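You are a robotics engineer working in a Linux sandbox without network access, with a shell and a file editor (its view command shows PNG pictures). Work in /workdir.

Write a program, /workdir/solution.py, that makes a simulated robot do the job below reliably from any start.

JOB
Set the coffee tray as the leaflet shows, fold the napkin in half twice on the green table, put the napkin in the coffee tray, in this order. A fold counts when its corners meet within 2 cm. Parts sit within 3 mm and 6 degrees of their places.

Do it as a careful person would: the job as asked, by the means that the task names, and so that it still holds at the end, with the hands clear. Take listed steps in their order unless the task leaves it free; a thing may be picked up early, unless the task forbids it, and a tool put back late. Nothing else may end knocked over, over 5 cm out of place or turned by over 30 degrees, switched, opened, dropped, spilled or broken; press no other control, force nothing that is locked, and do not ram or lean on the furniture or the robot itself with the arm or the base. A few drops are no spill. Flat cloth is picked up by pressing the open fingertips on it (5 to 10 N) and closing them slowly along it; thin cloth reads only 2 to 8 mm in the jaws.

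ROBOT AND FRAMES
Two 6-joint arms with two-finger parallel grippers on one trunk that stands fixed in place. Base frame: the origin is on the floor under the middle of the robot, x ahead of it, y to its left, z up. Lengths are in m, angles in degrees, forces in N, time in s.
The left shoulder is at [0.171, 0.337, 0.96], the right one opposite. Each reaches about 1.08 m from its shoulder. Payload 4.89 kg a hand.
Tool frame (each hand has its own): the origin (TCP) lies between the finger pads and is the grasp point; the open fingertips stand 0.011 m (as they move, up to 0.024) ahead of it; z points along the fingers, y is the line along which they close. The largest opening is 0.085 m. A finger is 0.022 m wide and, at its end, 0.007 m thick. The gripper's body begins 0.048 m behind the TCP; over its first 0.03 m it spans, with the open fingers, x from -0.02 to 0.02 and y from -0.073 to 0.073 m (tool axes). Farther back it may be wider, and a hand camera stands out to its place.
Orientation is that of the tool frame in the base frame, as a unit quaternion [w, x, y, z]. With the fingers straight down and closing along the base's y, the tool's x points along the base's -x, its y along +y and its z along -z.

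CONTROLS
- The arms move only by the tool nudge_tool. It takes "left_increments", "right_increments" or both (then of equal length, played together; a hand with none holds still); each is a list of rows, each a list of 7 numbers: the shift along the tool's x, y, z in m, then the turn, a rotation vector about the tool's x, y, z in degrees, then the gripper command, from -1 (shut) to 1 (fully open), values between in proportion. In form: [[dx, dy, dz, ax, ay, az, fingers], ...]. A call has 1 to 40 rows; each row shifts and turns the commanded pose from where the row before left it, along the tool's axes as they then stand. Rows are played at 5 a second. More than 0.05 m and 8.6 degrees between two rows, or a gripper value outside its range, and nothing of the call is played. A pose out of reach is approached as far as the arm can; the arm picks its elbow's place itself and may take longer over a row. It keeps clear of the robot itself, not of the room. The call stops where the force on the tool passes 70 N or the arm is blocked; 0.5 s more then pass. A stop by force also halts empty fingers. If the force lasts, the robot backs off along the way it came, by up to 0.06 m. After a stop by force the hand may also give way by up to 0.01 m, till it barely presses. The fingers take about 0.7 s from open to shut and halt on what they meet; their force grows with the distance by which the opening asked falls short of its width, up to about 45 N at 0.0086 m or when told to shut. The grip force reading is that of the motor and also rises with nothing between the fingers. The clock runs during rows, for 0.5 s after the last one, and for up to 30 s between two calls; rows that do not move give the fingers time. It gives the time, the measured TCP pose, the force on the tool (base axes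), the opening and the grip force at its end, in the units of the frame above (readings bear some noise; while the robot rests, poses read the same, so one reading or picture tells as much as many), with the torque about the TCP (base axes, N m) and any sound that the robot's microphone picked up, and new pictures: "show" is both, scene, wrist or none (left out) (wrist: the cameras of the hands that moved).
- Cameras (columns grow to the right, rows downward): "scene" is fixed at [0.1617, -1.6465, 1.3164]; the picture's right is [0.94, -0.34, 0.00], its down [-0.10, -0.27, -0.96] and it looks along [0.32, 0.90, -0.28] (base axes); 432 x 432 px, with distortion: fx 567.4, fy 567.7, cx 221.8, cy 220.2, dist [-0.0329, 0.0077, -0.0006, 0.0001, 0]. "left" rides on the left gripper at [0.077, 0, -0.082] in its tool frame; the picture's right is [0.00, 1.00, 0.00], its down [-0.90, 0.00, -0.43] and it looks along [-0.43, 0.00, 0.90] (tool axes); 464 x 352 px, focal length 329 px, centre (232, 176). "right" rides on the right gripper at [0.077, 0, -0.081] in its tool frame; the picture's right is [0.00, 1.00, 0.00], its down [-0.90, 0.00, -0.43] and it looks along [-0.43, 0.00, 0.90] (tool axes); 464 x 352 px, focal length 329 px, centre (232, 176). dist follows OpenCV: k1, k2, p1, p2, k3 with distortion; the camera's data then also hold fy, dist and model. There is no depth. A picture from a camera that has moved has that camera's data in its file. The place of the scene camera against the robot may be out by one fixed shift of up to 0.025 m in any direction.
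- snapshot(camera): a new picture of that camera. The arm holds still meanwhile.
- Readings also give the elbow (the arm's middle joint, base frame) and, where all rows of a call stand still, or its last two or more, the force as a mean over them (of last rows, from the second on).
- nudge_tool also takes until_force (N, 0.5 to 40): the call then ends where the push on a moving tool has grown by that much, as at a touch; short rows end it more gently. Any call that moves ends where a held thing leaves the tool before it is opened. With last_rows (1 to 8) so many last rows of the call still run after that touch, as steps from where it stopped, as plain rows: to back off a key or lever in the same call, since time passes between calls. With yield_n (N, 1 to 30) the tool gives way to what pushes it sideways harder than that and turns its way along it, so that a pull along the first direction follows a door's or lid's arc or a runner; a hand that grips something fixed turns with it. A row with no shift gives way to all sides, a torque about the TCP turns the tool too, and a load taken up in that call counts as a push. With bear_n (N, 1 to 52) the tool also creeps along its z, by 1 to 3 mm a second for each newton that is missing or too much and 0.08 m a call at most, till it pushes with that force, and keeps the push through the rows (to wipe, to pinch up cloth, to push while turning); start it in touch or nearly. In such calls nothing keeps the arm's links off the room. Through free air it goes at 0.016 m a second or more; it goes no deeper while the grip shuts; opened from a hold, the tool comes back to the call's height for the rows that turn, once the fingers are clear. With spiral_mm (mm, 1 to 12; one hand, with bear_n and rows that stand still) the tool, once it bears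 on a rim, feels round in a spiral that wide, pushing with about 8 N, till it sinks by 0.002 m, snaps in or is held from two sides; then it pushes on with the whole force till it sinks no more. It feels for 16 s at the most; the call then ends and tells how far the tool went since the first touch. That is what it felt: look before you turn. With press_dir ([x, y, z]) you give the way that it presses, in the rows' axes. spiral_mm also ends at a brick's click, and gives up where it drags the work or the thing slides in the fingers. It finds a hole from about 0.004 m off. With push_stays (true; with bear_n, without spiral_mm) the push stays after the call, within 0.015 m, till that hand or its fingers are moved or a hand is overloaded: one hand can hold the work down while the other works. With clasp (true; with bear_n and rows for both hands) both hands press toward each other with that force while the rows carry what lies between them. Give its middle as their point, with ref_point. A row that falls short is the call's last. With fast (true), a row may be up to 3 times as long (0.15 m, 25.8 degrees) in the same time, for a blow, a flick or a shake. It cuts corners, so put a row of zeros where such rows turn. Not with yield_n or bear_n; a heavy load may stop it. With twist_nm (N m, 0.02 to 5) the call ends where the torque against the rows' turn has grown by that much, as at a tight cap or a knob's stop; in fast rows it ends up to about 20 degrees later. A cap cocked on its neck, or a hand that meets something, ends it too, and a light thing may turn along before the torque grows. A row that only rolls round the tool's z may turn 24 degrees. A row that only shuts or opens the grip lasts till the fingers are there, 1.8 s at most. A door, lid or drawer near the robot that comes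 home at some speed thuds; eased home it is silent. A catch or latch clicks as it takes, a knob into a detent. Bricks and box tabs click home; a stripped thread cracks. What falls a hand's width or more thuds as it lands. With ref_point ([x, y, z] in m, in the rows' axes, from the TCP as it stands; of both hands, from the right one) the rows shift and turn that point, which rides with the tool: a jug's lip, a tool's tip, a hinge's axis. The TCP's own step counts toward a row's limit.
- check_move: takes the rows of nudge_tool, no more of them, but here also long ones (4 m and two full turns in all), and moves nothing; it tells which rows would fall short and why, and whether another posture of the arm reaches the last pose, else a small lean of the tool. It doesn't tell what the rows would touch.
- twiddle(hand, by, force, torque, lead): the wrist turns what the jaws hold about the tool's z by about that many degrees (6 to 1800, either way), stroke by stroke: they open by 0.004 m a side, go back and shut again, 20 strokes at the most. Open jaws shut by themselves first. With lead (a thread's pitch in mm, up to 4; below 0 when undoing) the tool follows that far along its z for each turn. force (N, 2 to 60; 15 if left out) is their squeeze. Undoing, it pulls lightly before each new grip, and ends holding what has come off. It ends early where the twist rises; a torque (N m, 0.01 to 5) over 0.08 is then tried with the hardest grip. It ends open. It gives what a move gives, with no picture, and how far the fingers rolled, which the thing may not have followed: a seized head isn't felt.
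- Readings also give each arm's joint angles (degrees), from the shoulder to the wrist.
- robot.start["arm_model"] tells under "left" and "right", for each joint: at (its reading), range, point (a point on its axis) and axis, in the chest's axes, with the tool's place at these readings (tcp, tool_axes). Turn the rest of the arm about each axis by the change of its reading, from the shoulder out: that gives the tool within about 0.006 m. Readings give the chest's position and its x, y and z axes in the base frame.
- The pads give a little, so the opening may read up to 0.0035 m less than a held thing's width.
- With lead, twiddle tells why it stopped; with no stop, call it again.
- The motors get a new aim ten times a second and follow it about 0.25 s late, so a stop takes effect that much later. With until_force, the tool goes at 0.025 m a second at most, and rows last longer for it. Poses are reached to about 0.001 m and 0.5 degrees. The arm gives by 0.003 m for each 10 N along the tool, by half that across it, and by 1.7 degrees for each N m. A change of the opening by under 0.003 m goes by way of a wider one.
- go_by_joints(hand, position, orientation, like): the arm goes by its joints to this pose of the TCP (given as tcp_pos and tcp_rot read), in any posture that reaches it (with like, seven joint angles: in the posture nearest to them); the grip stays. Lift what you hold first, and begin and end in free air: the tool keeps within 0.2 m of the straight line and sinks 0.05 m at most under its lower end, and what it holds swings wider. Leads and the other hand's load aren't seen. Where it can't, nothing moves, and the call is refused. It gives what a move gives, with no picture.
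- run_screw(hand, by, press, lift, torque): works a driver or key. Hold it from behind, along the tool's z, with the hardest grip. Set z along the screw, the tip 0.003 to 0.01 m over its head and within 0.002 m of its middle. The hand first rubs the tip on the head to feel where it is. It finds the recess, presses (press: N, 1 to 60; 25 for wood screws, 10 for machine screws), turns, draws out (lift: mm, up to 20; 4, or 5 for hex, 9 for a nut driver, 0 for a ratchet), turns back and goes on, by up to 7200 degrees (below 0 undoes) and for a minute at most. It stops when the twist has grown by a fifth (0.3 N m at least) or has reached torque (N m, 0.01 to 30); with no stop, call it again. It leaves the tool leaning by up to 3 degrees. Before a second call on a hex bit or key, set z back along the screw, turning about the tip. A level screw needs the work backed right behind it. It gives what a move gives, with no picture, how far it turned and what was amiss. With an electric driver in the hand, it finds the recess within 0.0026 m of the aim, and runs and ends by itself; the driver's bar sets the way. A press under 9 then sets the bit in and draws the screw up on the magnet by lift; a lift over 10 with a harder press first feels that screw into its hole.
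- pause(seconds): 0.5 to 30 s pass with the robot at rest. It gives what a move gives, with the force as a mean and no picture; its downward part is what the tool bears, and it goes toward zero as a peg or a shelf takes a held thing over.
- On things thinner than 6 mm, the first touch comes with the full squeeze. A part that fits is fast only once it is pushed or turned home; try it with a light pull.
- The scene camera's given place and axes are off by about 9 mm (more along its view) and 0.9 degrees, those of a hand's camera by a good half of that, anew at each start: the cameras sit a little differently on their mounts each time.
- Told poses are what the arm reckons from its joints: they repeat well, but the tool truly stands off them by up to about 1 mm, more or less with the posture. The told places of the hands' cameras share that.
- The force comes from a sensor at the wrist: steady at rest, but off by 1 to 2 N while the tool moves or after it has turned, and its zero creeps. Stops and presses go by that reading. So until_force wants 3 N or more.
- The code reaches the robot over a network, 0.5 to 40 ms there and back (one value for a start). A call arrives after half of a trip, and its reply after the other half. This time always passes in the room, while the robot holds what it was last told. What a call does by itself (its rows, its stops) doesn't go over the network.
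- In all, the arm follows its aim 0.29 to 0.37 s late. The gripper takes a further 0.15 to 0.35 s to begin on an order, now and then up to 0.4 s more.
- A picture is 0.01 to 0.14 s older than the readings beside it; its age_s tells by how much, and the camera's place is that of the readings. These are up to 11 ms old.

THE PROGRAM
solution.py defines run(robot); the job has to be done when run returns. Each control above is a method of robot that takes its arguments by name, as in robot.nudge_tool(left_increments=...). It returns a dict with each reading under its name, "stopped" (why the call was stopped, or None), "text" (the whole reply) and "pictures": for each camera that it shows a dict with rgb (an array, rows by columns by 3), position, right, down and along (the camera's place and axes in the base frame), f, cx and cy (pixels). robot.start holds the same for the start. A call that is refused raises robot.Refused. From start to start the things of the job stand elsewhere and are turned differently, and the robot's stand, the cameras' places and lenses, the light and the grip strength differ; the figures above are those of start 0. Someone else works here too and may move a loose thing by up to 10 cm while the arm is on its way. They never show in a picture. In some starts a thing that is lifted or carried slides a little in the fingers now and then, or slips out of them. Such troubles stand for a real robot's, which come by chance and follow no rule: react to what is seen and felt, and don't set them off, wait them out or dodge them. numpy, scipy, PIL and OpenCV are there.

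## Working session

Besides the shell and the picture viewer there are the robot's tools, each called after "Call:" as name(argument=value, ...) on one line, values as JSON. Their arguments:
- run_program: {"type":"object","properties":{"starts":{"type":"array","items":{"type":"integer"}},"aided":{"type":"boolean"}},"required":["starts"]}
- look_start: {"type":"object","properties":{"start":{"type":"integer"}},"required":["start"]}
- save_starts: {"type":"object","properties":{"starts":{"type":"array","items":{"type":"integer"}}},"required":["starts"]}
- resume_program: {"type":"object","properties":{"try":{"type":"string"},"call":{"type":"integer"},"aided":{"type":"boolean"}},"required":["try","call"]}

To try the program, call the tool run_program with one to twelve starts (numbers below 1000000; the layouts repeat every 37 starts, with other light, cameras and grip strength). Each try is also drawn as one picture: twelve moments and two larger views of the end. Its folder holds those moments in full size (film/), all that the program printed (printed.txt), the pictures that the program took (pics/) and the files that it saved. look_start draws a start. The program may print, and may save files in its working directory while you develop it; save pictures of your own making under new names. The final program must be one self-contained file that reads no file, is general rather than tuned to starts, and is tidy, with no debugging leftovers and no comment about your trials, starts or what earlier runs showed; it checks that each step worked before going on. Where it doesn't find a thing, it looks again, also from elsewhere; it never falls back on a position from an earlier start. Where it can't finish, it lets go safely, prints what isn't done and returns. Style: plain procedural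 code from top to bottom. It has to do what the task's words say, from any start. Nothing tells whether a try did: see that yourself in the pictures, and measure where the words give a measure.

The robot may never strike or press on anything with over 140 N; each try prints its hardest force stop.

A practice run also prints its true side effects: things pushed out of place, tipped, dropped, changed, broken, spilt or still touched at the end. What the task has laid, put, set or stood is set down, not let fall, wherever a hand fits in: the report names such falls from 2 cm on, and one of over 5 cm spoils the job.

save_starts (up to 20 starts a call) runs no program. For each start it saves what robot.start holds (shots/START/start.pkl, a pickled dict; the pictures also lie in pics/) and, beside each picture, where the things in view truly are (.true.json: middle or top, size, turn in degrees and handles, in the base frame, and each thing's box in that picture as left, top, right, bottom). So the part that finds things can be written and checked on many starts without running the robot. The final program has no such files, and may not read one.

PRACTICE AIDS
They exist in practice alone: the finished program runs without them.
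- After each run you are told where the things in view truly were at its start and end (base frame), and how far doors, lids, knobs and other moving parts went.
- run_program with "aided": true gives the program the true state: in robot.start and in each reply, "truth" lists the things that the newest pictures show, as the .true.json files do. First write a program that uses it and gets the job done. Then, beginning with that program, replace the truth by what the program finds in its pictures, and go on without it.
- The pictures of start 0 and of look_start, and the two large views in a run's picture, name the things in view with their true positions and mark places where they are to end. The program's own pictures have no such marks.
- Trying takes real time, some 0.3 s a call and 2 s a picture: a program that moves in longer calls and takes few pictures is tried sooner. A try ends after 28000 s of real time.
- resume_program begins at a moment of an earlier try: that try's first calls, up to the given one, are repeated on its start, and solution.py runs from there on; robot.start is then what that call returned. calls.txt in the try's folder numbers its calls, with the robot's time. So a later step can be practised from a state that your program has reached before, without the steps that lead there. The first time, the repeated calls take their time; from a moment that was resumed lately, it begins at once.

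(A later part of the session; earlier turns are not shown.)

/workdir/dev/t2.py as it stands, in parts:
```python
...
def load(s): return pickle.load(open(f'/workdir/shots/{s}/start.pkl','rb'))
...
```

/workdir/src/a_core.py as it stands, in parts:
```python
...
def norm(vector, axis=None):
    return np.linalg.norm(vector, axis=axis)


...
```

View /workdir/dev/m.png

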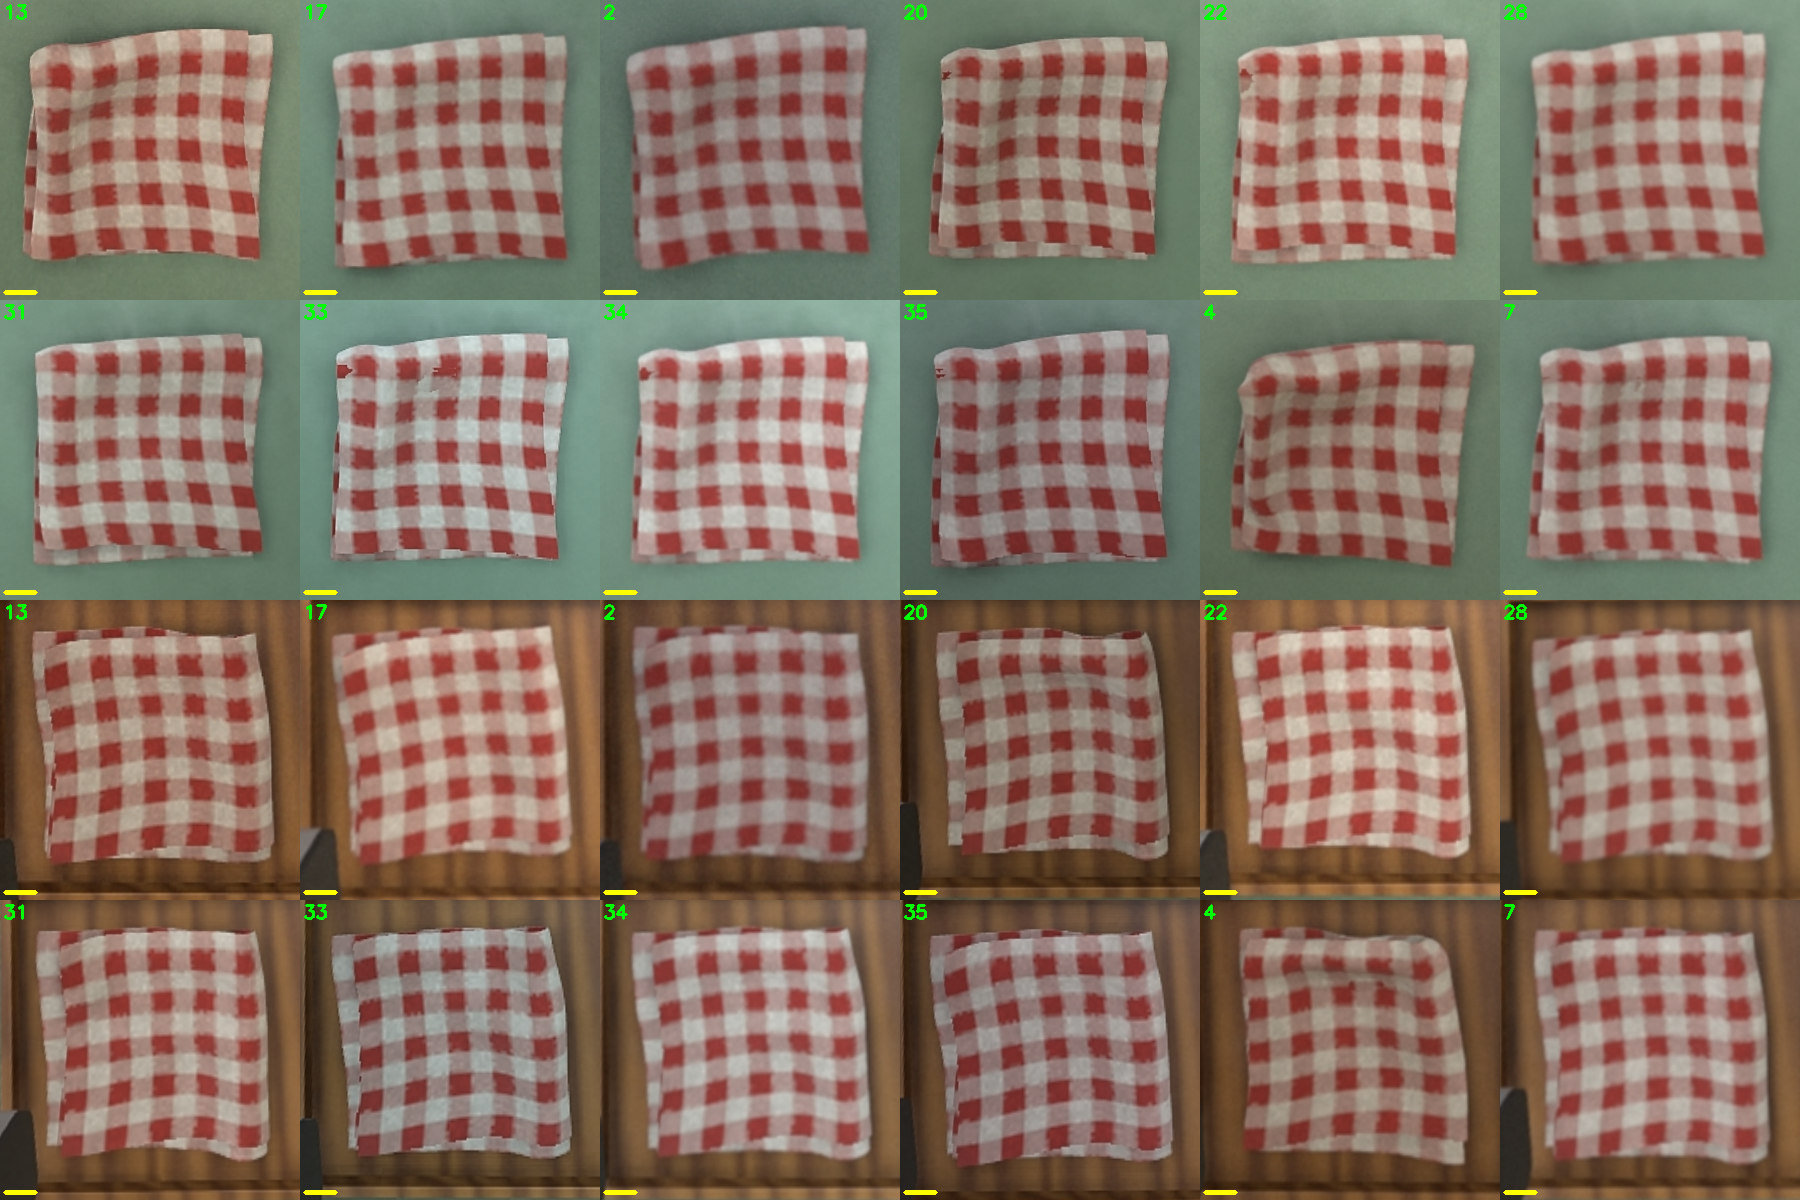

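```bash
cd /workdir && cp -r src src_049 && python - <<'E'
import pickle,numpy as np
V=pickle.load(open('runs/049_start4/views.pkl','rb'))
for n,d in V.items():
    print(n,d['hand'],d['pose'][0].round(3),[t['centre'] for t in d['truth'] if t['name']=='sugar pot'])
E
grep -n " left " runs/049_start4/log.txt | cut -c1-150 | sed -n 1,60p
```

```text
3 right [ 0.695 -0.3    1.12 ] [[0.786, 0.253, 0.763]]
5 right [0.695 0.    1.12 ] [[0.786, 0.253, 0.763]]
7 right [0.677 0.018 0.994] [[0.786, 0.253, 0.763]]
9 right [0.702 0.002 0.936] [[0.786, 0.253, 0.763]]
11 right [0.721 0.068 0.89 ] [[0.786, 0.253, 0.763]]
13 right [0.702 0.034 0.936] [[0.786, 0.253, 0.763]]
15 right [0.711 0.037 0.936] [[0.786, 0.253, 0.763]]
17 right [ 0.659 -0.082  0.93 ] [[0.786, 0.253, 0.763]]
20 left [0.677 0.058 0.994] [[0.786, 0.253, 0.763]]
22 left [0.702 0.074 0.936] [[0.786, 0.253, 0.763]]
24 left [0.733 0.008 0.89 ] [[0.786, 0.253, 0.763]]
26 left [0.702 0.042 0.936] [[0.786, 0.253, 0.763]]
28 left [0.711 0.04  0.936] [[0.786, 0.253, 0.763]]
30 left [0.659 0.158 0.93 ] [[0.786, 0.253, 0.763]]
33 right [0.69  0.038 1.102] [[0.786, 0.253, 0.763]]
35 right [0.61  0.037 1.183] [[0.786, 0.253, 0.763]]
38 left [0.747 0.178 0.908] [[0.786, 0.253, 0.763]]
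39 right [ 0.771 -0.095  0.91 ] [[0.786, 0.253, 0.763]]
56 right [0.715 0.044 0.99 ] [[0.861, 0.287, 0.763]]
63 right [0.708 0.064 0.994] [[0.861, 0.287, 0.763]]
70 left [0.606 0.119 0.902] [[0.861, 0.287, 0.763]]
71 right [0.605 0.001 0.904] [[0.861, 0.287, 0.763]]
78 right [0.686 0.064 0.955] [[0.861, 0.287, 0.763]]
85 right [0.695 0.066 0.957] [[0.861, 0.287, 0.763]]
92 right [0.673 0.015 0.997] [[0.861, 0.287, 0.763]]
109 right [ 0.723 -0.259  1.011] [[0.861, 0.287, 0.763]]
1:  #1 2.4 left [0.5  0.62 1.  ] -> [0.4996, 0.6201, 0.9999] [0.7, -0.2, -0.3] 0.0851 0.0 
20:  #19 29.3 left [0.6768 0.0583 0.9941] -> [0.6768, 0.0586, 0.9938] [0.8, -0.2, 0.1] 0.0851 0.0 
22:  #21 31.9 left [0.702  0.0743 0.9363] -> [0.7022, 0.0749, 0.9368] [-1.0, -0.8, -0.4] 0.0851 0.0 
24:  #23 34.5 left [0.7327 0.0083 0.89  ] -> [0.7323, 0.0083, 0.8903] [0.8, -1.5, 0.0] 0.0851 0.0 
26:  #25 37.1 left [0.702  0.0424 0.9363] -> [0.7019, 0.0421, 0.9362] [1.9, -0.9, -0.2] 0.0851 0.0 
28:  #27 38.9 left [0.7112 0.0399 0.9363] -> [0.7116, 0.04, 0.936] [1.8, -0.9, 0.2] 0.0851 0.1 
30:  #29 42.1 left [0.6592 0.1583 0.9301] -> [0.6591, 0.1579, 0.9297] [1.0, -0.6, -0.3] 0.0851 0.1 
34:  #31 47.3 left [0.5  0.62 1.  ] -> [0.4992, 0.6202, 0.9988] [0.0, -0.5, -0.2] 0.0851 0.0 
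42:  #37 60.4 left [0.7485 0.1787 0.91  ] -> [0.7469, 0.1785, 0.9081] [2.2, -1.1, 0.7] 0.0455 0.0 
46:  #40 63.4 left [0.7469 0.1785 0.7661] -> [0.7467, 0.1791, 0.7658] [1.4, -1.1, 0.3] 0.0455 0.0 
48:  #41 65.2 left [0.7468 0.1787 0.766 ] -> [0.7467, 0.1792, 0.763] [0.6, -0.6, 5.6] 0.0459 0.4 {'bear_n': 3.25}
50:  #42 73.7 left [0.7467 0.1792 0.763 ] -> [0.7466, 0.1789, 0.7657] [2.5, -0.7, 2.5] 0.0017 36.7 {'bear_n': 3.25}
52:  #43 75.9 left [0.7466 0.1789 0.7682] -> [0.7465, 0.1788, 0.767] [2.1, -1.2, 0.5] 0.0017 36.6 
54:  #44 77.9 left [0.7466 0.1789 0.7798] -> [0.7465, 0.1787, 0.7787] [2.0, -0.3, 0.1] 0.0017 37.2 
57:  #45 79.8 left [0.7465 0.1788 0.8994] -> [0.7474, 0.1786, 0.8989] [2.0, -1.2, -0.6] 0.0017 36.6 
59:  #46 82.5 left [0.8519 0.1814 0.9536] -> [0.8521, 0.1813, 0.9527] [1.5, 0.2, 0.0] 0.0017 37.1 
62:  #48 84.3 left [0.8519 0.1814 0.9286] -> [0.8521, 0.181, 0.9281] [1.6, 0.0, -0.7] 0.0017 36.8 
64:  #49 92.7 left [0.6708 0.1814 0.7774] -> [0.6714, 0.1812, 0.7777] [2.1, 1.2, 0.2] 0.0017 37.2 
66:  #50 93.8 left [0.6659 0.1814 0.7738] -> [0.6666, 0.1811, 0.7735] [2.1, 1.1, 0.4] 0.0017 36.4 
68:  #51 96.4 left [0.6662 0.1813 0.7737] -> [0.6667, 0.1811, 0.7735] [2.2, 1.0, 0.3] 0.0257 0.1 
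70:  #52 98.5 left [0.6414 0.1812 0.8236] -> [0.6408, 0.182, 0.8232] [1.7, 1.1, 0.2] 0.0257 0.1 
72:  #53 99.8 left [0.6412 0.1815 0.9135] -> [0.6412, 0.1819, 0.9131] [1.6, 1.6, -0.1] 0.0257 0.1 
74:  #54 103.0 left [0.5  0.62 1.  ] -> [0.4984, 0.619, 1.0006] [-0.1, -0.1, -0.4] 0.0851 0.1 
88:  #64 126.5 left [0.5171 0.1168 0.8603] -> [0.5143, 0.1166, 0.861] [-2.0, 2.1, -0.7] 0.0805 0.0 
90:  #66 133.2 left [0.5171 0.1168 0.7443] -> [0.5175, 0.1169, 0.7445] [-2.0, 1.8, -0.7] 0.0805 0.0 
92:  #67 134.9 left [0.5761 0.1168 0.7443] -> [0.5774, 0.1167, 0.7448] [-2.1, 1.5, -0.8] 0.0805 0.1 
94:  #68 140.5 left [0.5525 0.12   0.7562] -> [0.5532, 0.1194, 0.7593] [-0.7, 1.5, 6.3] 0.0023 36.8 
97:  #69 144.8 left [0.6041 0.12   0.9055] -> [0.6057, 0.1189, 0.9019] [-1.6, 1.8, -0.9] 0.002 36.8 
103:  #72 148.9 left [0.7459 0.1264 0.7793] -> [0.7462, 0.1271, 0.7815] [0.3, 1.2, 4.8] 0.0023 36.6 
105:  #73 152.2 left [0.7462 0.1271 0.7815] -> [0.7465, 0.1272, 0.7818] [-0.5, 1.5, -0.4] 0.0185 0.0 
107:  #74 154.0 left [0.7703 0.1271 0.8136] -> [0.7696, 0.1268, 0.8112] [-0.6, 2.1, -0.6] 0.0185 0.2 
109:  #75 155.4 left [0.7696 0.1268 0.9012] -> [0.7698, 0.1269, 0.9014] [-1.1, 1.9, -0.3] 0.0185 0.1 
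111:  #76 158.7 left [0.5  0.62 1.  ] -> [0.4998, 0.6204, 0.9983] [0.5, 0.1, -0.3] 0.0848 0.0 
```

```bash
cd /workdir && cat src/d_parts.py src/d_right.py
```

```text
# ------------------------------------------------------------ the coffee set

def obstacles(but=None):
    """Rows of x, y and top height for the parts that stand about."""
    feet = [(part["kind"], part["foot"]) for part in state["loose"] if part is not but]
    feet += [(kind, in_tray(place, z)) for kind, place, z in state["placed"]]
    return np.array([foot + EZ * PARTS[kind]["height"] for kind, foot in feet] + [[9, 9, 0]])


def hand_points(width):
    """Points on the outside of the fingers, the gripper's body and its camera, in the tool frame."""
    points = [(x, side * (width / 2 + 0.007 + 0.024 * depth ** 0.7), tip_lead(width) * (1 - depth) - 0.048 * depth)
              for x in (-0.012, 0, 0.012) for side in (1, -1) for depth in np.linspace(0, 1, 6)]
    points += [(x, y, -0.05) for x in (-0.02, 0.02) for y in np.linspace(-0.07, 0.07, 7)]
    points += [(x, y, -0.08) for x in (-0.04, 0.04) for y in (-0.04, 0, 0.04)]
    points += [(x, y, z) for x, z in ((0.05, -0.075), (0.075, -0.065), (0.1, -0.06), (0.112, -0.09))
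               for y in (-0.025, 0, 0.025)]
    return np.array(points)


def clearance(position, rotation, width, tops):
    points = (position + hand_points(width) @ rotation.T)[:, None]
    beside = norm(points[..., :2] - tops[:, :2], 2) - PART_RADIUS
    above = points[..., 2] - tops[:, 2]
    return np.where(above > 0, np.hypot(np.maximum(beside, 0), above), beside).min()


def hold_position(kind, foot, rotation):
    """Where the TCP is when the hand holds a part that stands on this foot."""
    part = PARTS[kind]
    lean = np.hypot(*rotation[:2, 2])
    return foot + EZ * (part["hold"] + 0.008 * lean) - rotation[:, 2] * (tip_lead(part["width"]) - part["past"])


def plan_hold(hand, kind, foot, tilts, tops, play_room=0.024):
    """The best way to have the hand round a part, as (merit, yaw, tilt), or None."""
    outward = from_shoulder(hand, foot)
    plans = []
    for tilt in tilts:
        for swing in range(-90, 91, 10):
            rotation = downward(outward + swing, tilt)
            position = hold_position(kind, foot, rotation)
            if stretch(hand, position, rotation) < REACH:
                room = clearance(position, rotation, PARTS[kind]["width"] + play_room, tops)
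                if room > 0.003:
                    plans.append((min(room, 0.018) - 0.0003 * tilt - 0.00004 * abs(swing), outward + swing, tilt))
    return max(plans, default=None)


def plan_place(part, tilts, play_room=0.014):
    """The best way to have the right hand round a part that stands in the next place to fill, or None."""
    foot, tops = in_tray(*LEAFLET[len(state["placed"])][1:]), obstacles(part)
    return plan_hold("right", part["kind"], foot, tilts, tops[norm(tops[:, :2] - foot[:2], 1) > 0.02], play_room)


def plan_pick(hand, part):
    """The best way to take a part, with the right hand at a tilt that also serves in the tray, or None."""
    tilts = [tilt for tilt in TILTS[hand] if hand == "left" or plan_place(part, [tilt])]
    if not tilts:
        raise RuntimeError(f"the place of the {part['kind']} cannot be reached")
    return plan_hold(hand, part["kind"], part["foot"], tilts, obstacles(part))


def pick(hand, part):
    """Take a part from where it stands; give the hand's tilt, or None where it is not held."""
    kind, width = part["kind"], PARTS[part["kind"]]["width"]
    park(OTHER[hand])
    for _ in range(4):
        plan = plan_pick(hand, part)
        if plan is None:
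            return None
        rotation = downward(*plan[1:])
        above = hold_position(kind, part["foot"], rotation) + EZ * 0.09
        move({hand: way_to(hand, above, rotation, OPEN)}, hold=1)
        view = look(hand)
        foot, clear = locate(view, kind, part["foot"], 0.015)
        if clear < 0.55:
            dbg("RES not there", kind, clear, foot, part["foot"])  #DBG
            find_again(hand, part, part["foot"])
            return None
        if any(sure > 0.75 and not is_known(other) for sure, _, other in find_parts(view, PARTS)):
            dbg("RES stranger", find_parts(view, PARTS))  #DBG
            state["loose"] = []
            return None
        shift, part["foot"] = norm(foot - part["foot"]), foot
        if shift < 0.005:
            break
    dbg_found(hand, part, clear, plan)  #DBG
    position = hold_position(kind, part["foot"], rotation)
    move({hand: [(position + EZ * 0.07, None, width + 0.024)]}, step=0.02)
    if not try_move({hand: [(position, None, None)]}, step=0.01, hold=1, until_force=8):
        move({hand: [(None, None, width - 0.011)]}, rows=5, hold=2)
        dbg_held(hand, "gripped")  #DBG
        if abs(opening(hand) + 0.0007 - width) < 0.004:
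            return plan[2]
    let_go(hand, width)
    find_again(hand, part, part["foot"])
    return None


def let_go(hand, width):
    move({hand: [(None, None, width + 0.014)]}, rows=3, hold=2)
    move({hand: [(pose(hand)[0] + EZ * 0.045, None, None)]}, step=0.012)
    move({hand: [(at_height(pose(hand)[0], max(TRAVEL_Z, pose(hand)[0][2])), None, OPEN)]})


def held_foot(hand, kind):
    position, rotation = pose(hand)
    return position - hold_position(kind, np.zeros(3), rotation)


def set_down(hand, part):
    """Lower the held part until it stands, and let go."""
    foot = on_ground(held_foot(hand, part["kind"]))
    position = hold_position(part["kind"], foot, pose(hand)[1])
    try_move({hand: [(position - EZ * 0.004, None, None)]}, step=0.005, until_force=4)
    dbg_held(hand, "set down")  #DBG
    let_go(hand, PARTS[part["kind"]]["width"])
    part["foot"] = foot


def slide_in_fingers(view, kind):
    """How far the held part has slid down in the fingers."""
    slides = np.arange(-0.003, 0.034, 0.0005)
    strength = rim_strength(view, kind, held_foot(view["hand"], kind) - slides[:, None] * EZ)
    slide = slides[strength.argmax()]
    return slide if strength.max() > 0.28 and slide > (0.006 if kind == "lid" else 0.003) else 0.0


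def low_way(hand, part, end, rotation):
    """The (foot, rotation) pairs that take the held part to a place: low, and round or over what stands about."""
    kind, start, tops = part["kind"], part["foot"], obstacles(part)
    across = direction(heading(end - start) + 90)
    ways = []
    for share, aside in [(0.5, 0)] + [(share, aside) for share in (0.1, 0.3) for aside in (-0.1, -0.05, 0.05, 0.1)]:
        via = start + share * (end - start) + aside * across
        first, second = norm(via - start), norm(end - via)
        count = int((first + second) / 0.02) + 8
        gone = np.linspace(0, first + second, count + 1)
        feet = np.column_stack([np.interp(gone, [0, first, first + second], axis) for axis in zip(start, via, end)])
        aims = [pose(hand)[1]] + [aim for _, aim, _ in line((start, pose(hand)[1], 0), (end, rotation, 0), count)]
        for foot, aim in zip(feet, aims):
            ground = TRAY_TOP_Z if off_tray(foot) < 0.04 or kind != "lid" else TABLE_Z
            under = max([ground, *tops[norm(tops[:, :2] - foot[:2], 1) < 0.062, 2]])
            foot[2] = under + (0.016 if kind == "lid" else 0.024)
            while clearance(hold_position(kind, foot, aim), aim, PARTS[kind]["width"], tops) < 0.006:
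                foot[2] += 0.01
        feet[:, 2] = (feet[:, 2] - 1.5 * np.maximum(abs(gone - gone[:, None]) - 0.02, 0)).max(1)
        span = max(stretch(hand, hold_position(kind, foot, aim), aim) for foot, aim in zip(feet, aims))
        if not aside or span < REACH and via[0] > state["edge"] + 0.05:
            ways.append((gone[-1] * (feet[:, 2].mean() - TABLE_Z + 0.03), list(zip(feet, aims))))
    return min(ways, key=lambda way: way[0])[1]


def carry(hand, part, foot, rotation):
    """Bring the held part over a place; give how far it has slid in the fingers, or None where it did not arrive.

    A part that has slid far is set down to be taken anew; one that has slipped out is looked for.
    """
    kind, width = part["kind"], PARTS[part["kind"]]["width"]
    way = low_way(hand, part, foot, rotation)
    before_tray = max(1, sum(off_tray(foot) > 0.04 for foot, _ in way))
    slide = 0.0
    for leg in (way[:1], way[1:before_tray], way[before_tray:]):
        if not leg:
            continue
        stops = [(hold_position(kind, foot + EZ * slide, aim), aim, None) for foot, aim in leg]
        stopped = try_move({hand: stops}, step=0.012 if kind in ("lid", "carafe") else 0.022, hold=1)
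        here = held_foot(hand, kind)
        if opening(hand) < width - 0.005:
            dbg("RES LOST", kind, here, stopped)  #DBG
            let_go(hand, width)
            find_again(hand, part, here)
            return None
        slide = slide_in_fingers(look(hand), kind)
        dbg_held(hand, "carried %.1f" % (slide * 1000), new=False)  #DBG
        free = norm(obstacles(part)[:, :2] - here[:2], 1).min() > 0.06 and off_tray(here) > 0.03
        if stopped or slide > 0.012 and free:
            dbg("RES SLID", kind, stopped)  #DBG
            set_down(hand, part)
            return None
    return slide


def relay_spot(part, tilt):
    """A bare spot beside the napkin where the left hand can set a part down and the right hand can take it."""
    middle, yaw, sides = state["napkin"]
    tops = obstacles(part)
    spots = []
    for x in state["edge"] + np.arange(0.04, 0.3, 0.015):
        for y in middle[1] + np.arange(0.16, 0.42, 0.015):
            foot = np.array([x, y, TABLE_Z])
            if outside(foot, middle, yaw, sides / 2) > 0.036 and norm(tops[:, :2] - foot[:2], 1).min() > 0.066:
                spots.append((norm(foot - SHOULDER["right"]), x, y))
    plans = []
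    for _, x, y in sorted(spots)[:40]:
        foot = np.array([x, y, TABLE_Z])
        take = plan_hold("right", part["kind"], foot, TILTS["right"], tops)
        give = take and plan_hold("left", part["kind"], foot, [tilt], tops, 0.014)
        if give:
            plans.append((take[0] + min(give[0] + 0.0003 * tilt, 0.012), x, y, give[1]))
            if plans[-1][0] > 0.027:
                break
    if not plans:
        raise RuntimeError(f"there is no room to pass the {part['kind']} to the right hand")
    return max(plans)[1:]


def hand_over(part):
    """Move a part that the right hand cannot reach to where it can."""
    if plan_pick("left", part) is None:
        raise RuntimeError(f"the {part['kind']} cannot be reached")
    tilt = pick("left", part)
    if tilt is None:
        return
    x, y, yaw = relay_spot(part, tilt)
    if carry("left", part, np.array([x, y, TABLE_Z]), downward(yaw, tilt)) is not None:
        set_down("left", part)


def look_at_tray():
    """Look at the tray, which shifts easily, and note where it stands."""
    view = look_at("right", in_tray((0, 0.02), TRAY_TOP_Z), 0.36)
    tray, fit = fit_tray([view], state["tray"])
    if fit < 0.83:
        views = [view, look_at("right", in_tray((0, 0), TRAY_TOP_Z), 0.52, tilt=-5)]
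        tray = find_tray(views)
        if tray is None:
            raise RuntimeError("the tray was not found again")
        tray = fit_tray(views, tray, 0.02)[0]
    dbg("tray", tray, fit)  #DBG
    state["tray"] = tray
    return view


def press_home(part, foot):
    """Press a part into its place with the fingertips; give by how much it still stands too high."""
    kind, width = part["kind"], PARTS[part["kind"]]["press"]
    rotation = downward(*plan_place(part, TILTS["right"], 0)[1:])
    position = tips_at(foot + EZ * PARTS[kind]["height"], rotation, width)
    move({"right": way_to("right", position + EZ * 0.022, rotation, width)}, hold=1)
    try_move({"right": [(position - EZ * 0.006, None, None)]}, step=0.003, until_force=12)
    high = pose("right")[0][2] - position[2]
    dbg("RES press", kind, round(high * 1000, 1), state["reply"]["right_ft_force"], state["reply"]["stopped"])  #DBG
    move({"right": [(position + EZ * 0.04, None, None)]}, step=0.015)
    return high


def seat(part, place, z):
    """Take a part with the right hand and set it into its place; tell whether it sits there."""
    kind = part["kind"]
    tilt = pick("right", part)
    if tilt is None:
        return False
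    foot = in_tray(place, z)
    rotation = downward(*plan_place(part, [tilt])[1:])
    slide = carry("right", part, foot, rotation)
    if slide is None:
        return False
    position = hold_position(kind, foot + EZ * slide, rotation)
    try_move({"right": [(position - EZ * 0.004, None, None)]}, step=0.005, until_force=4)
    short = pose("right")[0][2] - position[2]
    dbg("RES insert", kind, round(short * 1000, 1), state["reply"]["right_ft_force"])  #DBG
    if short > 0.002:
        try_move({"right": [(None, None, None)]}, rows=5, bear_n=8, spiral_mm=4, press_dir=(-rotation[2]).tolist())
        dbg("RES spiral", kind, round((pose("right")[0][2] - position[2]) * 1000, 1), state["reply"]["stopped"])  #DBG
    dbg_held("right", "seated", foot)  #DBG
    let_go("right", PARTS[kind]["width"])
    view = look_at_tray()
    part["foot"] = in_tray(place, z)
    dbg_seated(view, kind, foot)  #DBG
    if short > 0.0012 or slide:
        high = press_home(part, part["foot"])
        view = look_at_tray()
        dbg_seated(view, kind, foot)  #DBG
        part["foot"] = in_tray(place, z + max(high, 0))
    seen, clear = locate(view, kind, part["foot"], 0.008)
    dbg("RES check", kind, round(clear, 2), _mm(seen - part["foot"]))  #DBG
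    if clear < 0.4:
        find_again("right", part, foot)
        return False
    return part["foot"][2] < z + 0.0025


def set_tray():
    for kind, place, z in LEAFLET:
        for _ in range(10):
            if not any(part["kind"] == kind for part in state["loose"]):
                survey_parts()
            parts = [part for part in state["loose"] if part["kind"] == kind]
            if not parts:
                raise RuntimeError(f"no {kind} was found standing on the table")
            part = min(parts, key=lambda part: norm(part["foot"] - SHOULDER["right"]))
            if off_tray(part["foot"]) < 0.04 and right_if_leaning(part, part["foot"], 12):
                continue
            if plan_pick("right", part) is None:
                hand_over(part)
            elif seat(part, place, z):
                state["placed"].append((kind, place, z))
                state["loose"] = [other for other in state["loose"] if other is not part]
                break
        else:
            raise RuntimeError(f"the {kind} could not be set in its place")


# ------------------------------------------------------- a part that fell over

def plan_righting(hand, kind, middle, axis, tops):
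    """Holds on a part that lies or leans: their merit, the hand's pose, and its tilt once the part is upright."""
    part = PARTS[kind]
    lean = np.degrees(np.arccos(axis[2]))
    hold = middle + axis * (part["hold"] - part["height"] / 2)
    plans = []
    choices = product((1, -1), range(-25, 26, 5), (0, -10, 10, -20, 20), (0, -12, 12), (0.012, 0.004))
    for side, tilt, roll, skew, past in choices:
        rotation = turn(axis, roll) @ downward(heading(side * axis) + skew, tilt)
        lead = tip_lead(part["width"]) - past
        position, after = hold - rotation[:, 2] * lead, tilt + side * lean
        twist = yaw_of(hand, position, rotation) - arm_heading(hand, position, rotation)
        if -25 < after < 96 and abs(twist) < 168 and stretch(hand, position + EZ * 0.05, rotation) < REACH:
            points = position + hand_points(part["width"] + 0.022) @ rotation.T
            over_ground = points[:, 2] - np.where(off_tray(points) < 0.004, TRAY_TOP_Z, TABLE_Z)
            room = min(clearance(position, rotation, part["width"] + 0.022, tops), over_ground.min() + 0.002, 0.01)
            if room > 0.002 and stretch(hand, position, rotation) < REACH:
                merit = room + past - 0.0002 * (abs(roll) + 2 * abs(skew)) - 0.00005 * (abs(tilt) + abs(after))
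                plans.append(dict(merit=merit - 0.01 * norm(middle - SHOULDER[hand]), hand=hand, position=position,
                                  rotation=rotation, lead=lead, tilt=after))
    return plans


def stand_up(part, middle, axis):
    """Take a fallen part across its body and stand it up by the table's edge, where the hand has room to lie level."""
    kind, width = part["kind"], PARTS[part["kind"]]["width"]
    tops = obstacles(part)
    plans = [plan for hand in SIDE for plan in plan_righting(hand, kind, middle, axis, tops)]
    if not plans:
        raise RuntimeError(f"the fallen {kind} cannot be reached")
    plan = max(plans, key=lambda plan: plan["merit"])
    dbg("RES righting", {k: v for k, v in plan.items() if k != "rotation"})  #DBG
    hand = plan["hand"]
    feet = [np.array([state["edge"] + 0.042, SIDE[hand] * y, TABLE_Z]) for y in np.arange(-0.06, 0.6, 0.01)]
    feet = [foot for foot in feet if off_tray(foot) > 0.06 and norm((tops - foot)[:, :2], 1).min() > 0.085]
    if not feet:
        raise RuntimeError(f"there is no room to stand the {kind} up")
    foot = min(feet, key=lambda foot: norm(foot - middle))
    park(OTHER[hand])
    move({hand: way_to(hand, plan["position"] + EZ * 0.06, plan["rotation"], width + 0.022)}, hold=1)
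    if not try_move({hand: [(plan["position"], None, None)]}, step=0.01, hold=1, until_force=8):
        move({hand: [(None, None, width - 0.011)]}, rows=5, hold=2)
    dbg_held(hand, "fallen gripped")  #DBG
    if abs(opening(hand) - width) < 0.004:
        passed = norm(tops[:, None, :2] - np.linspace(middle, foot, 30)[:, :2], 2).min(1) < 0.1
        stops = [(foot + EZ * (PARTS[kind]["hold"] + 0.025) - rotation[:, 2] * plan["lead"], rotation, None)
                 for rotation in (downward(0, min(plan["tilt"], 10)), downward(0, plan["tilt"]))]
        way = way_to(hand, *stops[0], over=max([TRAY_TOP_Z, *tops[passed, 2]]) + 0.055) + stops[1:]
        if not try_move({hand: way}, step=0.015, swing=6, hold=1):
            try_move({hand: [(stops[1][0] - EZ * 0.033, None, None)]}, step=0.005, until_force=4)
            middle = foot
        else:
            middle = pose(hand)[0]
        dbg_held(hand, "stood up")  #DBG
    let_go(hand, width)
    move({hand: [(None, downward(yaw_of(hand, *pose(hand))), None)]})
    part["foot"] = on_ground(middle)


def right_if_leaning(part, spot, least_lean):
    """Look closely at a place; if the part lies or leans there, stand it up and tell so."""
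    kind = part["kind"]
    if kind == "lid":
        return False
    hand = min(SIDE, key=lambda hand: norm(spot - SHOULDER[hand]))
    park(OTHER[hand])
    target = at_height(spot, TABLE_Z + 0.03)
    close = [look_at(hand, target, 0.26, from_shoulder(hand, spot) + swing, 10) for swing in (-70, 0, 70)]
    middle, axis, clear = fit_fallen(close, kind, target)
    dbg("RES fallen", kind, spot, middle, axis, clear)  #DBG
    if clear < (0.43 if kind == "beaker" else 0.33) or is_known(middle, part) or is_placed(middle - axis * 0.03):
        return False
    if np.degrees(np.arccos(axis[2])) < least_lean:
        return False
    stand_up(part, middle, axis)
    return True


def recover_fallen(part, views):
    """Try the places where the views suggest that a part has fallen over; tell whether it was found."""
    return any(right_if_leaning(part, spot, 0) for spot in fallen_spots(views, part["kind"], obstacles(part))[:3])
```

```bash
cd /workdir && ls -d runs/*_start4 ; grep -lE "not there|stranger" runs/*/log.txt; python - <<'E'
import pickle,numpy as np,glob
# parts that changed place between two pictures although no hand came near them low down
import re
for run in sorted(glob.glob('runs/0*')):
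    try: V=pickle.load(open(run+'/views.pkl','rb'))
    except Exception: continue
    try: log=open(run+'/log.txt').read()
    except Exception: continue
    calls=[(int(m[1]),np.array([float(x) for x in m[2].split(',')])) for m in re.finditer(r'#(\d+) [\d.]+ \w+ \[[^\]]*\] -> \[([^\]]*)\]',log)]
    last={}
    for n,d in V.items():
        if not isinstance(d,dict) or 'truth' not in d: break
        for t in d['truth']:
            if t['name'] in('sugar pot','sugar pot lid','milk carafe','coffee tray','napkin') and 'centre' in t and abs(t['centre'][2]-.746)>1e-4:
                c=np.array(t['centre']); k=t['name']
                if k in last and np.linalg.norm((c-last[k][1])[:2])>.015:
                    near=min([np.linalg.norm(p-last[k][1]) for i,p in calls if last[k][0]-3<=i<=n] or [9])
                    if near>(.16 if k=='napkin' else .05) and k!='napkin' or k=='napkin' and near>.2: print(run,k,last[k][0],n,last[k][1],c,round(near,3))
                last[k]=(n,c)
E
```

```text
runs/009_start4
runs/011_start4
runs/012_start4
runs/013_start4
runs/014_start4
runs/015_start4
runs/016_start4
runs/017_start4
runs/018_start4
runs/019_start4
runs/022_start4
runs/023_start4
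runs/024_start4
runs/025_start4
runs/028_start4
runs/049_start4
runs/022_start13/log.txt
runs/022_start2/log.txt
runs/022_start7/log.txt
runs/024_start0/log.txt
runs/024_start3/log.txt
runs/024_start4/log.txt
runs/034_start1/log.txt
runs/035_start12/log.txt
runs/023_start13 sugar pot 37 41 [0.923 0.576 0.763] [0.979 0.627 0.763] 0.08
runs/030_start13 coffee tray 118 136 [ 0.86  -0.28   0.749] [ 0.862 -0.298  0.749] 0.104
runs/030_start17 coffee tray 85 103 [ 0.76  -0.23   0.749] [ 0.76  -0.251  0.749] 0.107
runs/030_start2 coffee tray 83 101 [ 0.81  -0.28   0.749] [ 0.811 -0.298  0.749] 0.108
runs/030_start21 coffee tray 85 103 [ 0.76  -0.28   0.749] [ 0.761 -0.305  0.749] 0.106
runs/030_start35 coffee tray 85 103 [ 0.76  -0.33   0.749] [ 0.761 -0.35   0.749] 0.106
runs/030_start8 coffee tray 83 101 [ 0.81  -0.28   0.749] [ 0.811 -0.302  0.749] 0.104
runs/034_start1 milk carafe 34 37 [0.793 0.236 0.783] [0.878 0.262 0.783] 0.097
runs/035_start12 milk carafe 67 69 [0.644 0.161 0.783] [0.638 0.222 0.783] 0.095
runs/035_start12 milk carafe 69 71 [0.638 0.222 0.783] [0.636 0.247 0.783] 0.114
runs/035_start8 milk carafe 137 140 [0.655 0.153 0.764] [ 11.909  11.462 -60.   ] 0.066
runs/049_start4 sugar pot 39 56 [0.786 0.253 0.763] [0.861 0.287 0.763] 0.084
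```

```bash
cd /workdir && grep -E "RES|stopped" runs/023_start13/log.txt | head -20 | cut -c1-220; grep -E "#(3[5-9]|4[0-3]) " runs/023_start13/log.txt | cut -c1-170; echo; grep -E "RES|stopped" runs/034_start1/log.txt | head -14 | cut -c1-220;  grep -E "#(3[2-9]) " runs/034_start1/log.txt | cut -c1-170; echo; for r in 024_start4 024_start0 022_start2; do grep -E -A2 "not there|stranger" runs/$r/log.txt | grep RES| cut -c1-200; done
```

```text
RES 0 beaker tilt 0 mode 0 H 0.033 w 0.0475 0.0475 f 19.3 drop -1 part tilt 0 
  stopped stopped in row 8 (left hand): the force on the tool changed by as much as was asked; the commanded pose now li
RES 1 beaker tilt 0 mode 1 H 0.033 w 0.0475 0.0475 f 19.3 drop 0 part tilt 0 
  stopped stopped in row 8 (left hand): the force on the tool changed by as much as was asked; the commanded pose now li
  stopped stopped in row 4 (left hand): the held thing left the tool; the commanded pose is now the measured one
RES 2 beaker tilt 0 mode 2 H 0.033 w 0.0471 0.0422 f 12.2 drop 34 part tilt 0 LOST lift 2.5s off [1.4, 1.5]
RES 3 carafe tilt 7 mode 0 H 0.053 w 0.0464 0.0464 f 19.6 drop 1 part tilt 0 
  stopped stopped in row 12 (left hand): the force on the tool changed by as much as was asked; the commanded pose now l
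RES moved
RES 5 lid tilt 0 mode 2 H 0.053 w 0.0175 0.0175 f 15.4 drop 1 part tilt 0 
  stopped stopped in row 12 (left hand): the force on the tool changed by as much as was asked; the commanded pose now l
RES 6 beaker tilt 0 mode 1 H 0.033 w 0.0475 0.0475 f 19.3 drop 0 part tilt 0 
  stopped stopped in row 8 (left hand): the force on the tool changed by as much as was asked; the commanded pose now li
RES 7 beaker tilt 0 mode 2 H 0.033 w 0.0479 0.0479 f 11.5 drop 0 part tilt 0 
  stopped stopped in row 8 (left hand): the force on the tool changed by as much as was asked; the commanded pose now li
RES 8 beaker tilt 0 mode 0 H 0.033 w 0.0464 0.0464 f 19.6 drop 1 part tilt 0 
  stopped stopped in row 8 (left hand): the force on the tool changed by as much as was asked; the commanded pose now li
RES 9 carafe tilt 7 mode 1 H 0.053 w 0.0464 0.0464 f 19.4 drop 3 part tilt 0 
  stopped stopped in row 12 (left hand): the force on the tool changed by as much as was asked; the commanded pose now l
RES 10 sugar pot tilt 14 mode 2 H 0.053 w 0.0479 0.0479 f 11.4 drop 0 part tilt 0 
  #35 66.9 left [0.9887 0.397  0.8417] -> [0.9884, 0.397, 0.8413] [0.2, -0.4, -0.4] 0.0464 19.1 
  #36 72.5 left [0.9887 0.397  0.8417] -> [0.9886, 0.3968, 0.841] [0.1, 0.5, -0.7] 0.0464 19.5 
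  #37 picture left
  #38 75.7 left [0.9887 0.397  0.7847] -> [0.9886, 0.3967, 0.7892] [-0.4, -0.5, 0.8] 0.0464 19.0 {'until_force': 4}
  #39 77.1 left [0.9886 0.3967 0.7892] -> [0.9886, 0.3968, 0.7892] [-0.3, -0.1, 0.1] 0.068 0.1 
  #40 80.0 left [0.923  0.576  0.8428] -> [0.9231, 0.5768, 0.8428] [-1.1, -0.7, 1.0] 0.0718 0.0 
  #41 picture left
  #42 82.8 left [0.763 0.245 0.842] -> [0.7626, 0.2454, 0.842] [-0.1, -0.5, -1.0] 0.0403 0.1 
  #43 picture left

RES parts [('beaker', [0.756, 0.154]), ('beaker', [0.787, 0.395]), ('beaker', [0.963, 0.272]), ('lid', [0.867, 0.147]), ('carafe', [0.796, 0.237]), ('sugar pot', [0.665, 0.312])]
RES not there carafe 0.3068912945232505 [0.8082 0.2236 0.74  ] [0.7959 0.2374 0.74  ]
RES found again carafe 0.7459995964893912 [0.8821 0.2637 0.74  ]
RES found right beaker [0.7533 0.1546] fit 0.86 plan [ 0.018 39.498  0.   ] err [-1.7, 0.6]
RES    gripped #45 w 0.0481 ([-0.9, 0.2, 15.5], 0) 
RES CASE ('beaker', 'right', 48, 56, [0.718, -0.235, 0.758], [0.719, -0.185, 0.764], 90)
RES found right sugar pot [0.6624 0.3119] fit 0.80 plan [ 0.014 50.429 14.   ] err [-1.6, 0.9]
RES    gripped #62 w 0.0466 ([2.2, 0.6, 21.6], 0) 
RES CASE ('sugar pot', 'right', 65, 73, [0.845, -0.107, 0.74], [0.848, -0.115, 0.764], 90)
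RES found left beaker [0.9597 0.2704] fit 0.90 plan [  0.012 -29.335   7.   ] err [1.7, -0.6]
RES    gripped #80 w 0.0481 ([2.7, 0.7, 16.6], 0) 
RES CASE ('beaker', 'left', 83, 91, [0.755, -0.007, 0.74], [0.761, 0.004, 0.764], 90)
RES found left beaker [0.7878 0.3956] fit 0.87 plan [ 0.018 -1.947  0.   ] err [1.8, -0.4]
RES    gripped #97 w 0.0477 ([1.8, -0.3, 15.6], 0) 
  #32 picture left
  #33 47.0 left [0.7497 0.4543 1.0452] -> [0.7495, 0.454, 1.0456] [1.2, -0.5, -0.2] 0.0851 0.0 
  #34 picture left
  #35 49.5 left [0.5  0.62 1.  ] -> [0.5002, 0.62, 1.0004] [1.0, -0.3, -0.6] 0.0851 0.0 
  #36 55.1 right [0.793  0.2348 0.8799] -> [0.7967, 0.2338, 0.88] [0.0, -1.2, -2.5] 0.0851 0.0 
  #37 picture right
  #38 57.3 right [0.6579 0.2374 0.9547] -> [0.6582, 0.2367, 0.955] [0.1, -0.7, -0.5] 0.0851 0.1 
  #39 picture right

RES not there carafe 1.0 [ 0.754 -0.326  0.758] [ 0.6973 -0.329   0.758 ]
RES not there beaker 1.0 [ 0.747 -0.429  0.758] [ 0.6966 -0.4296  0.758 ]
```

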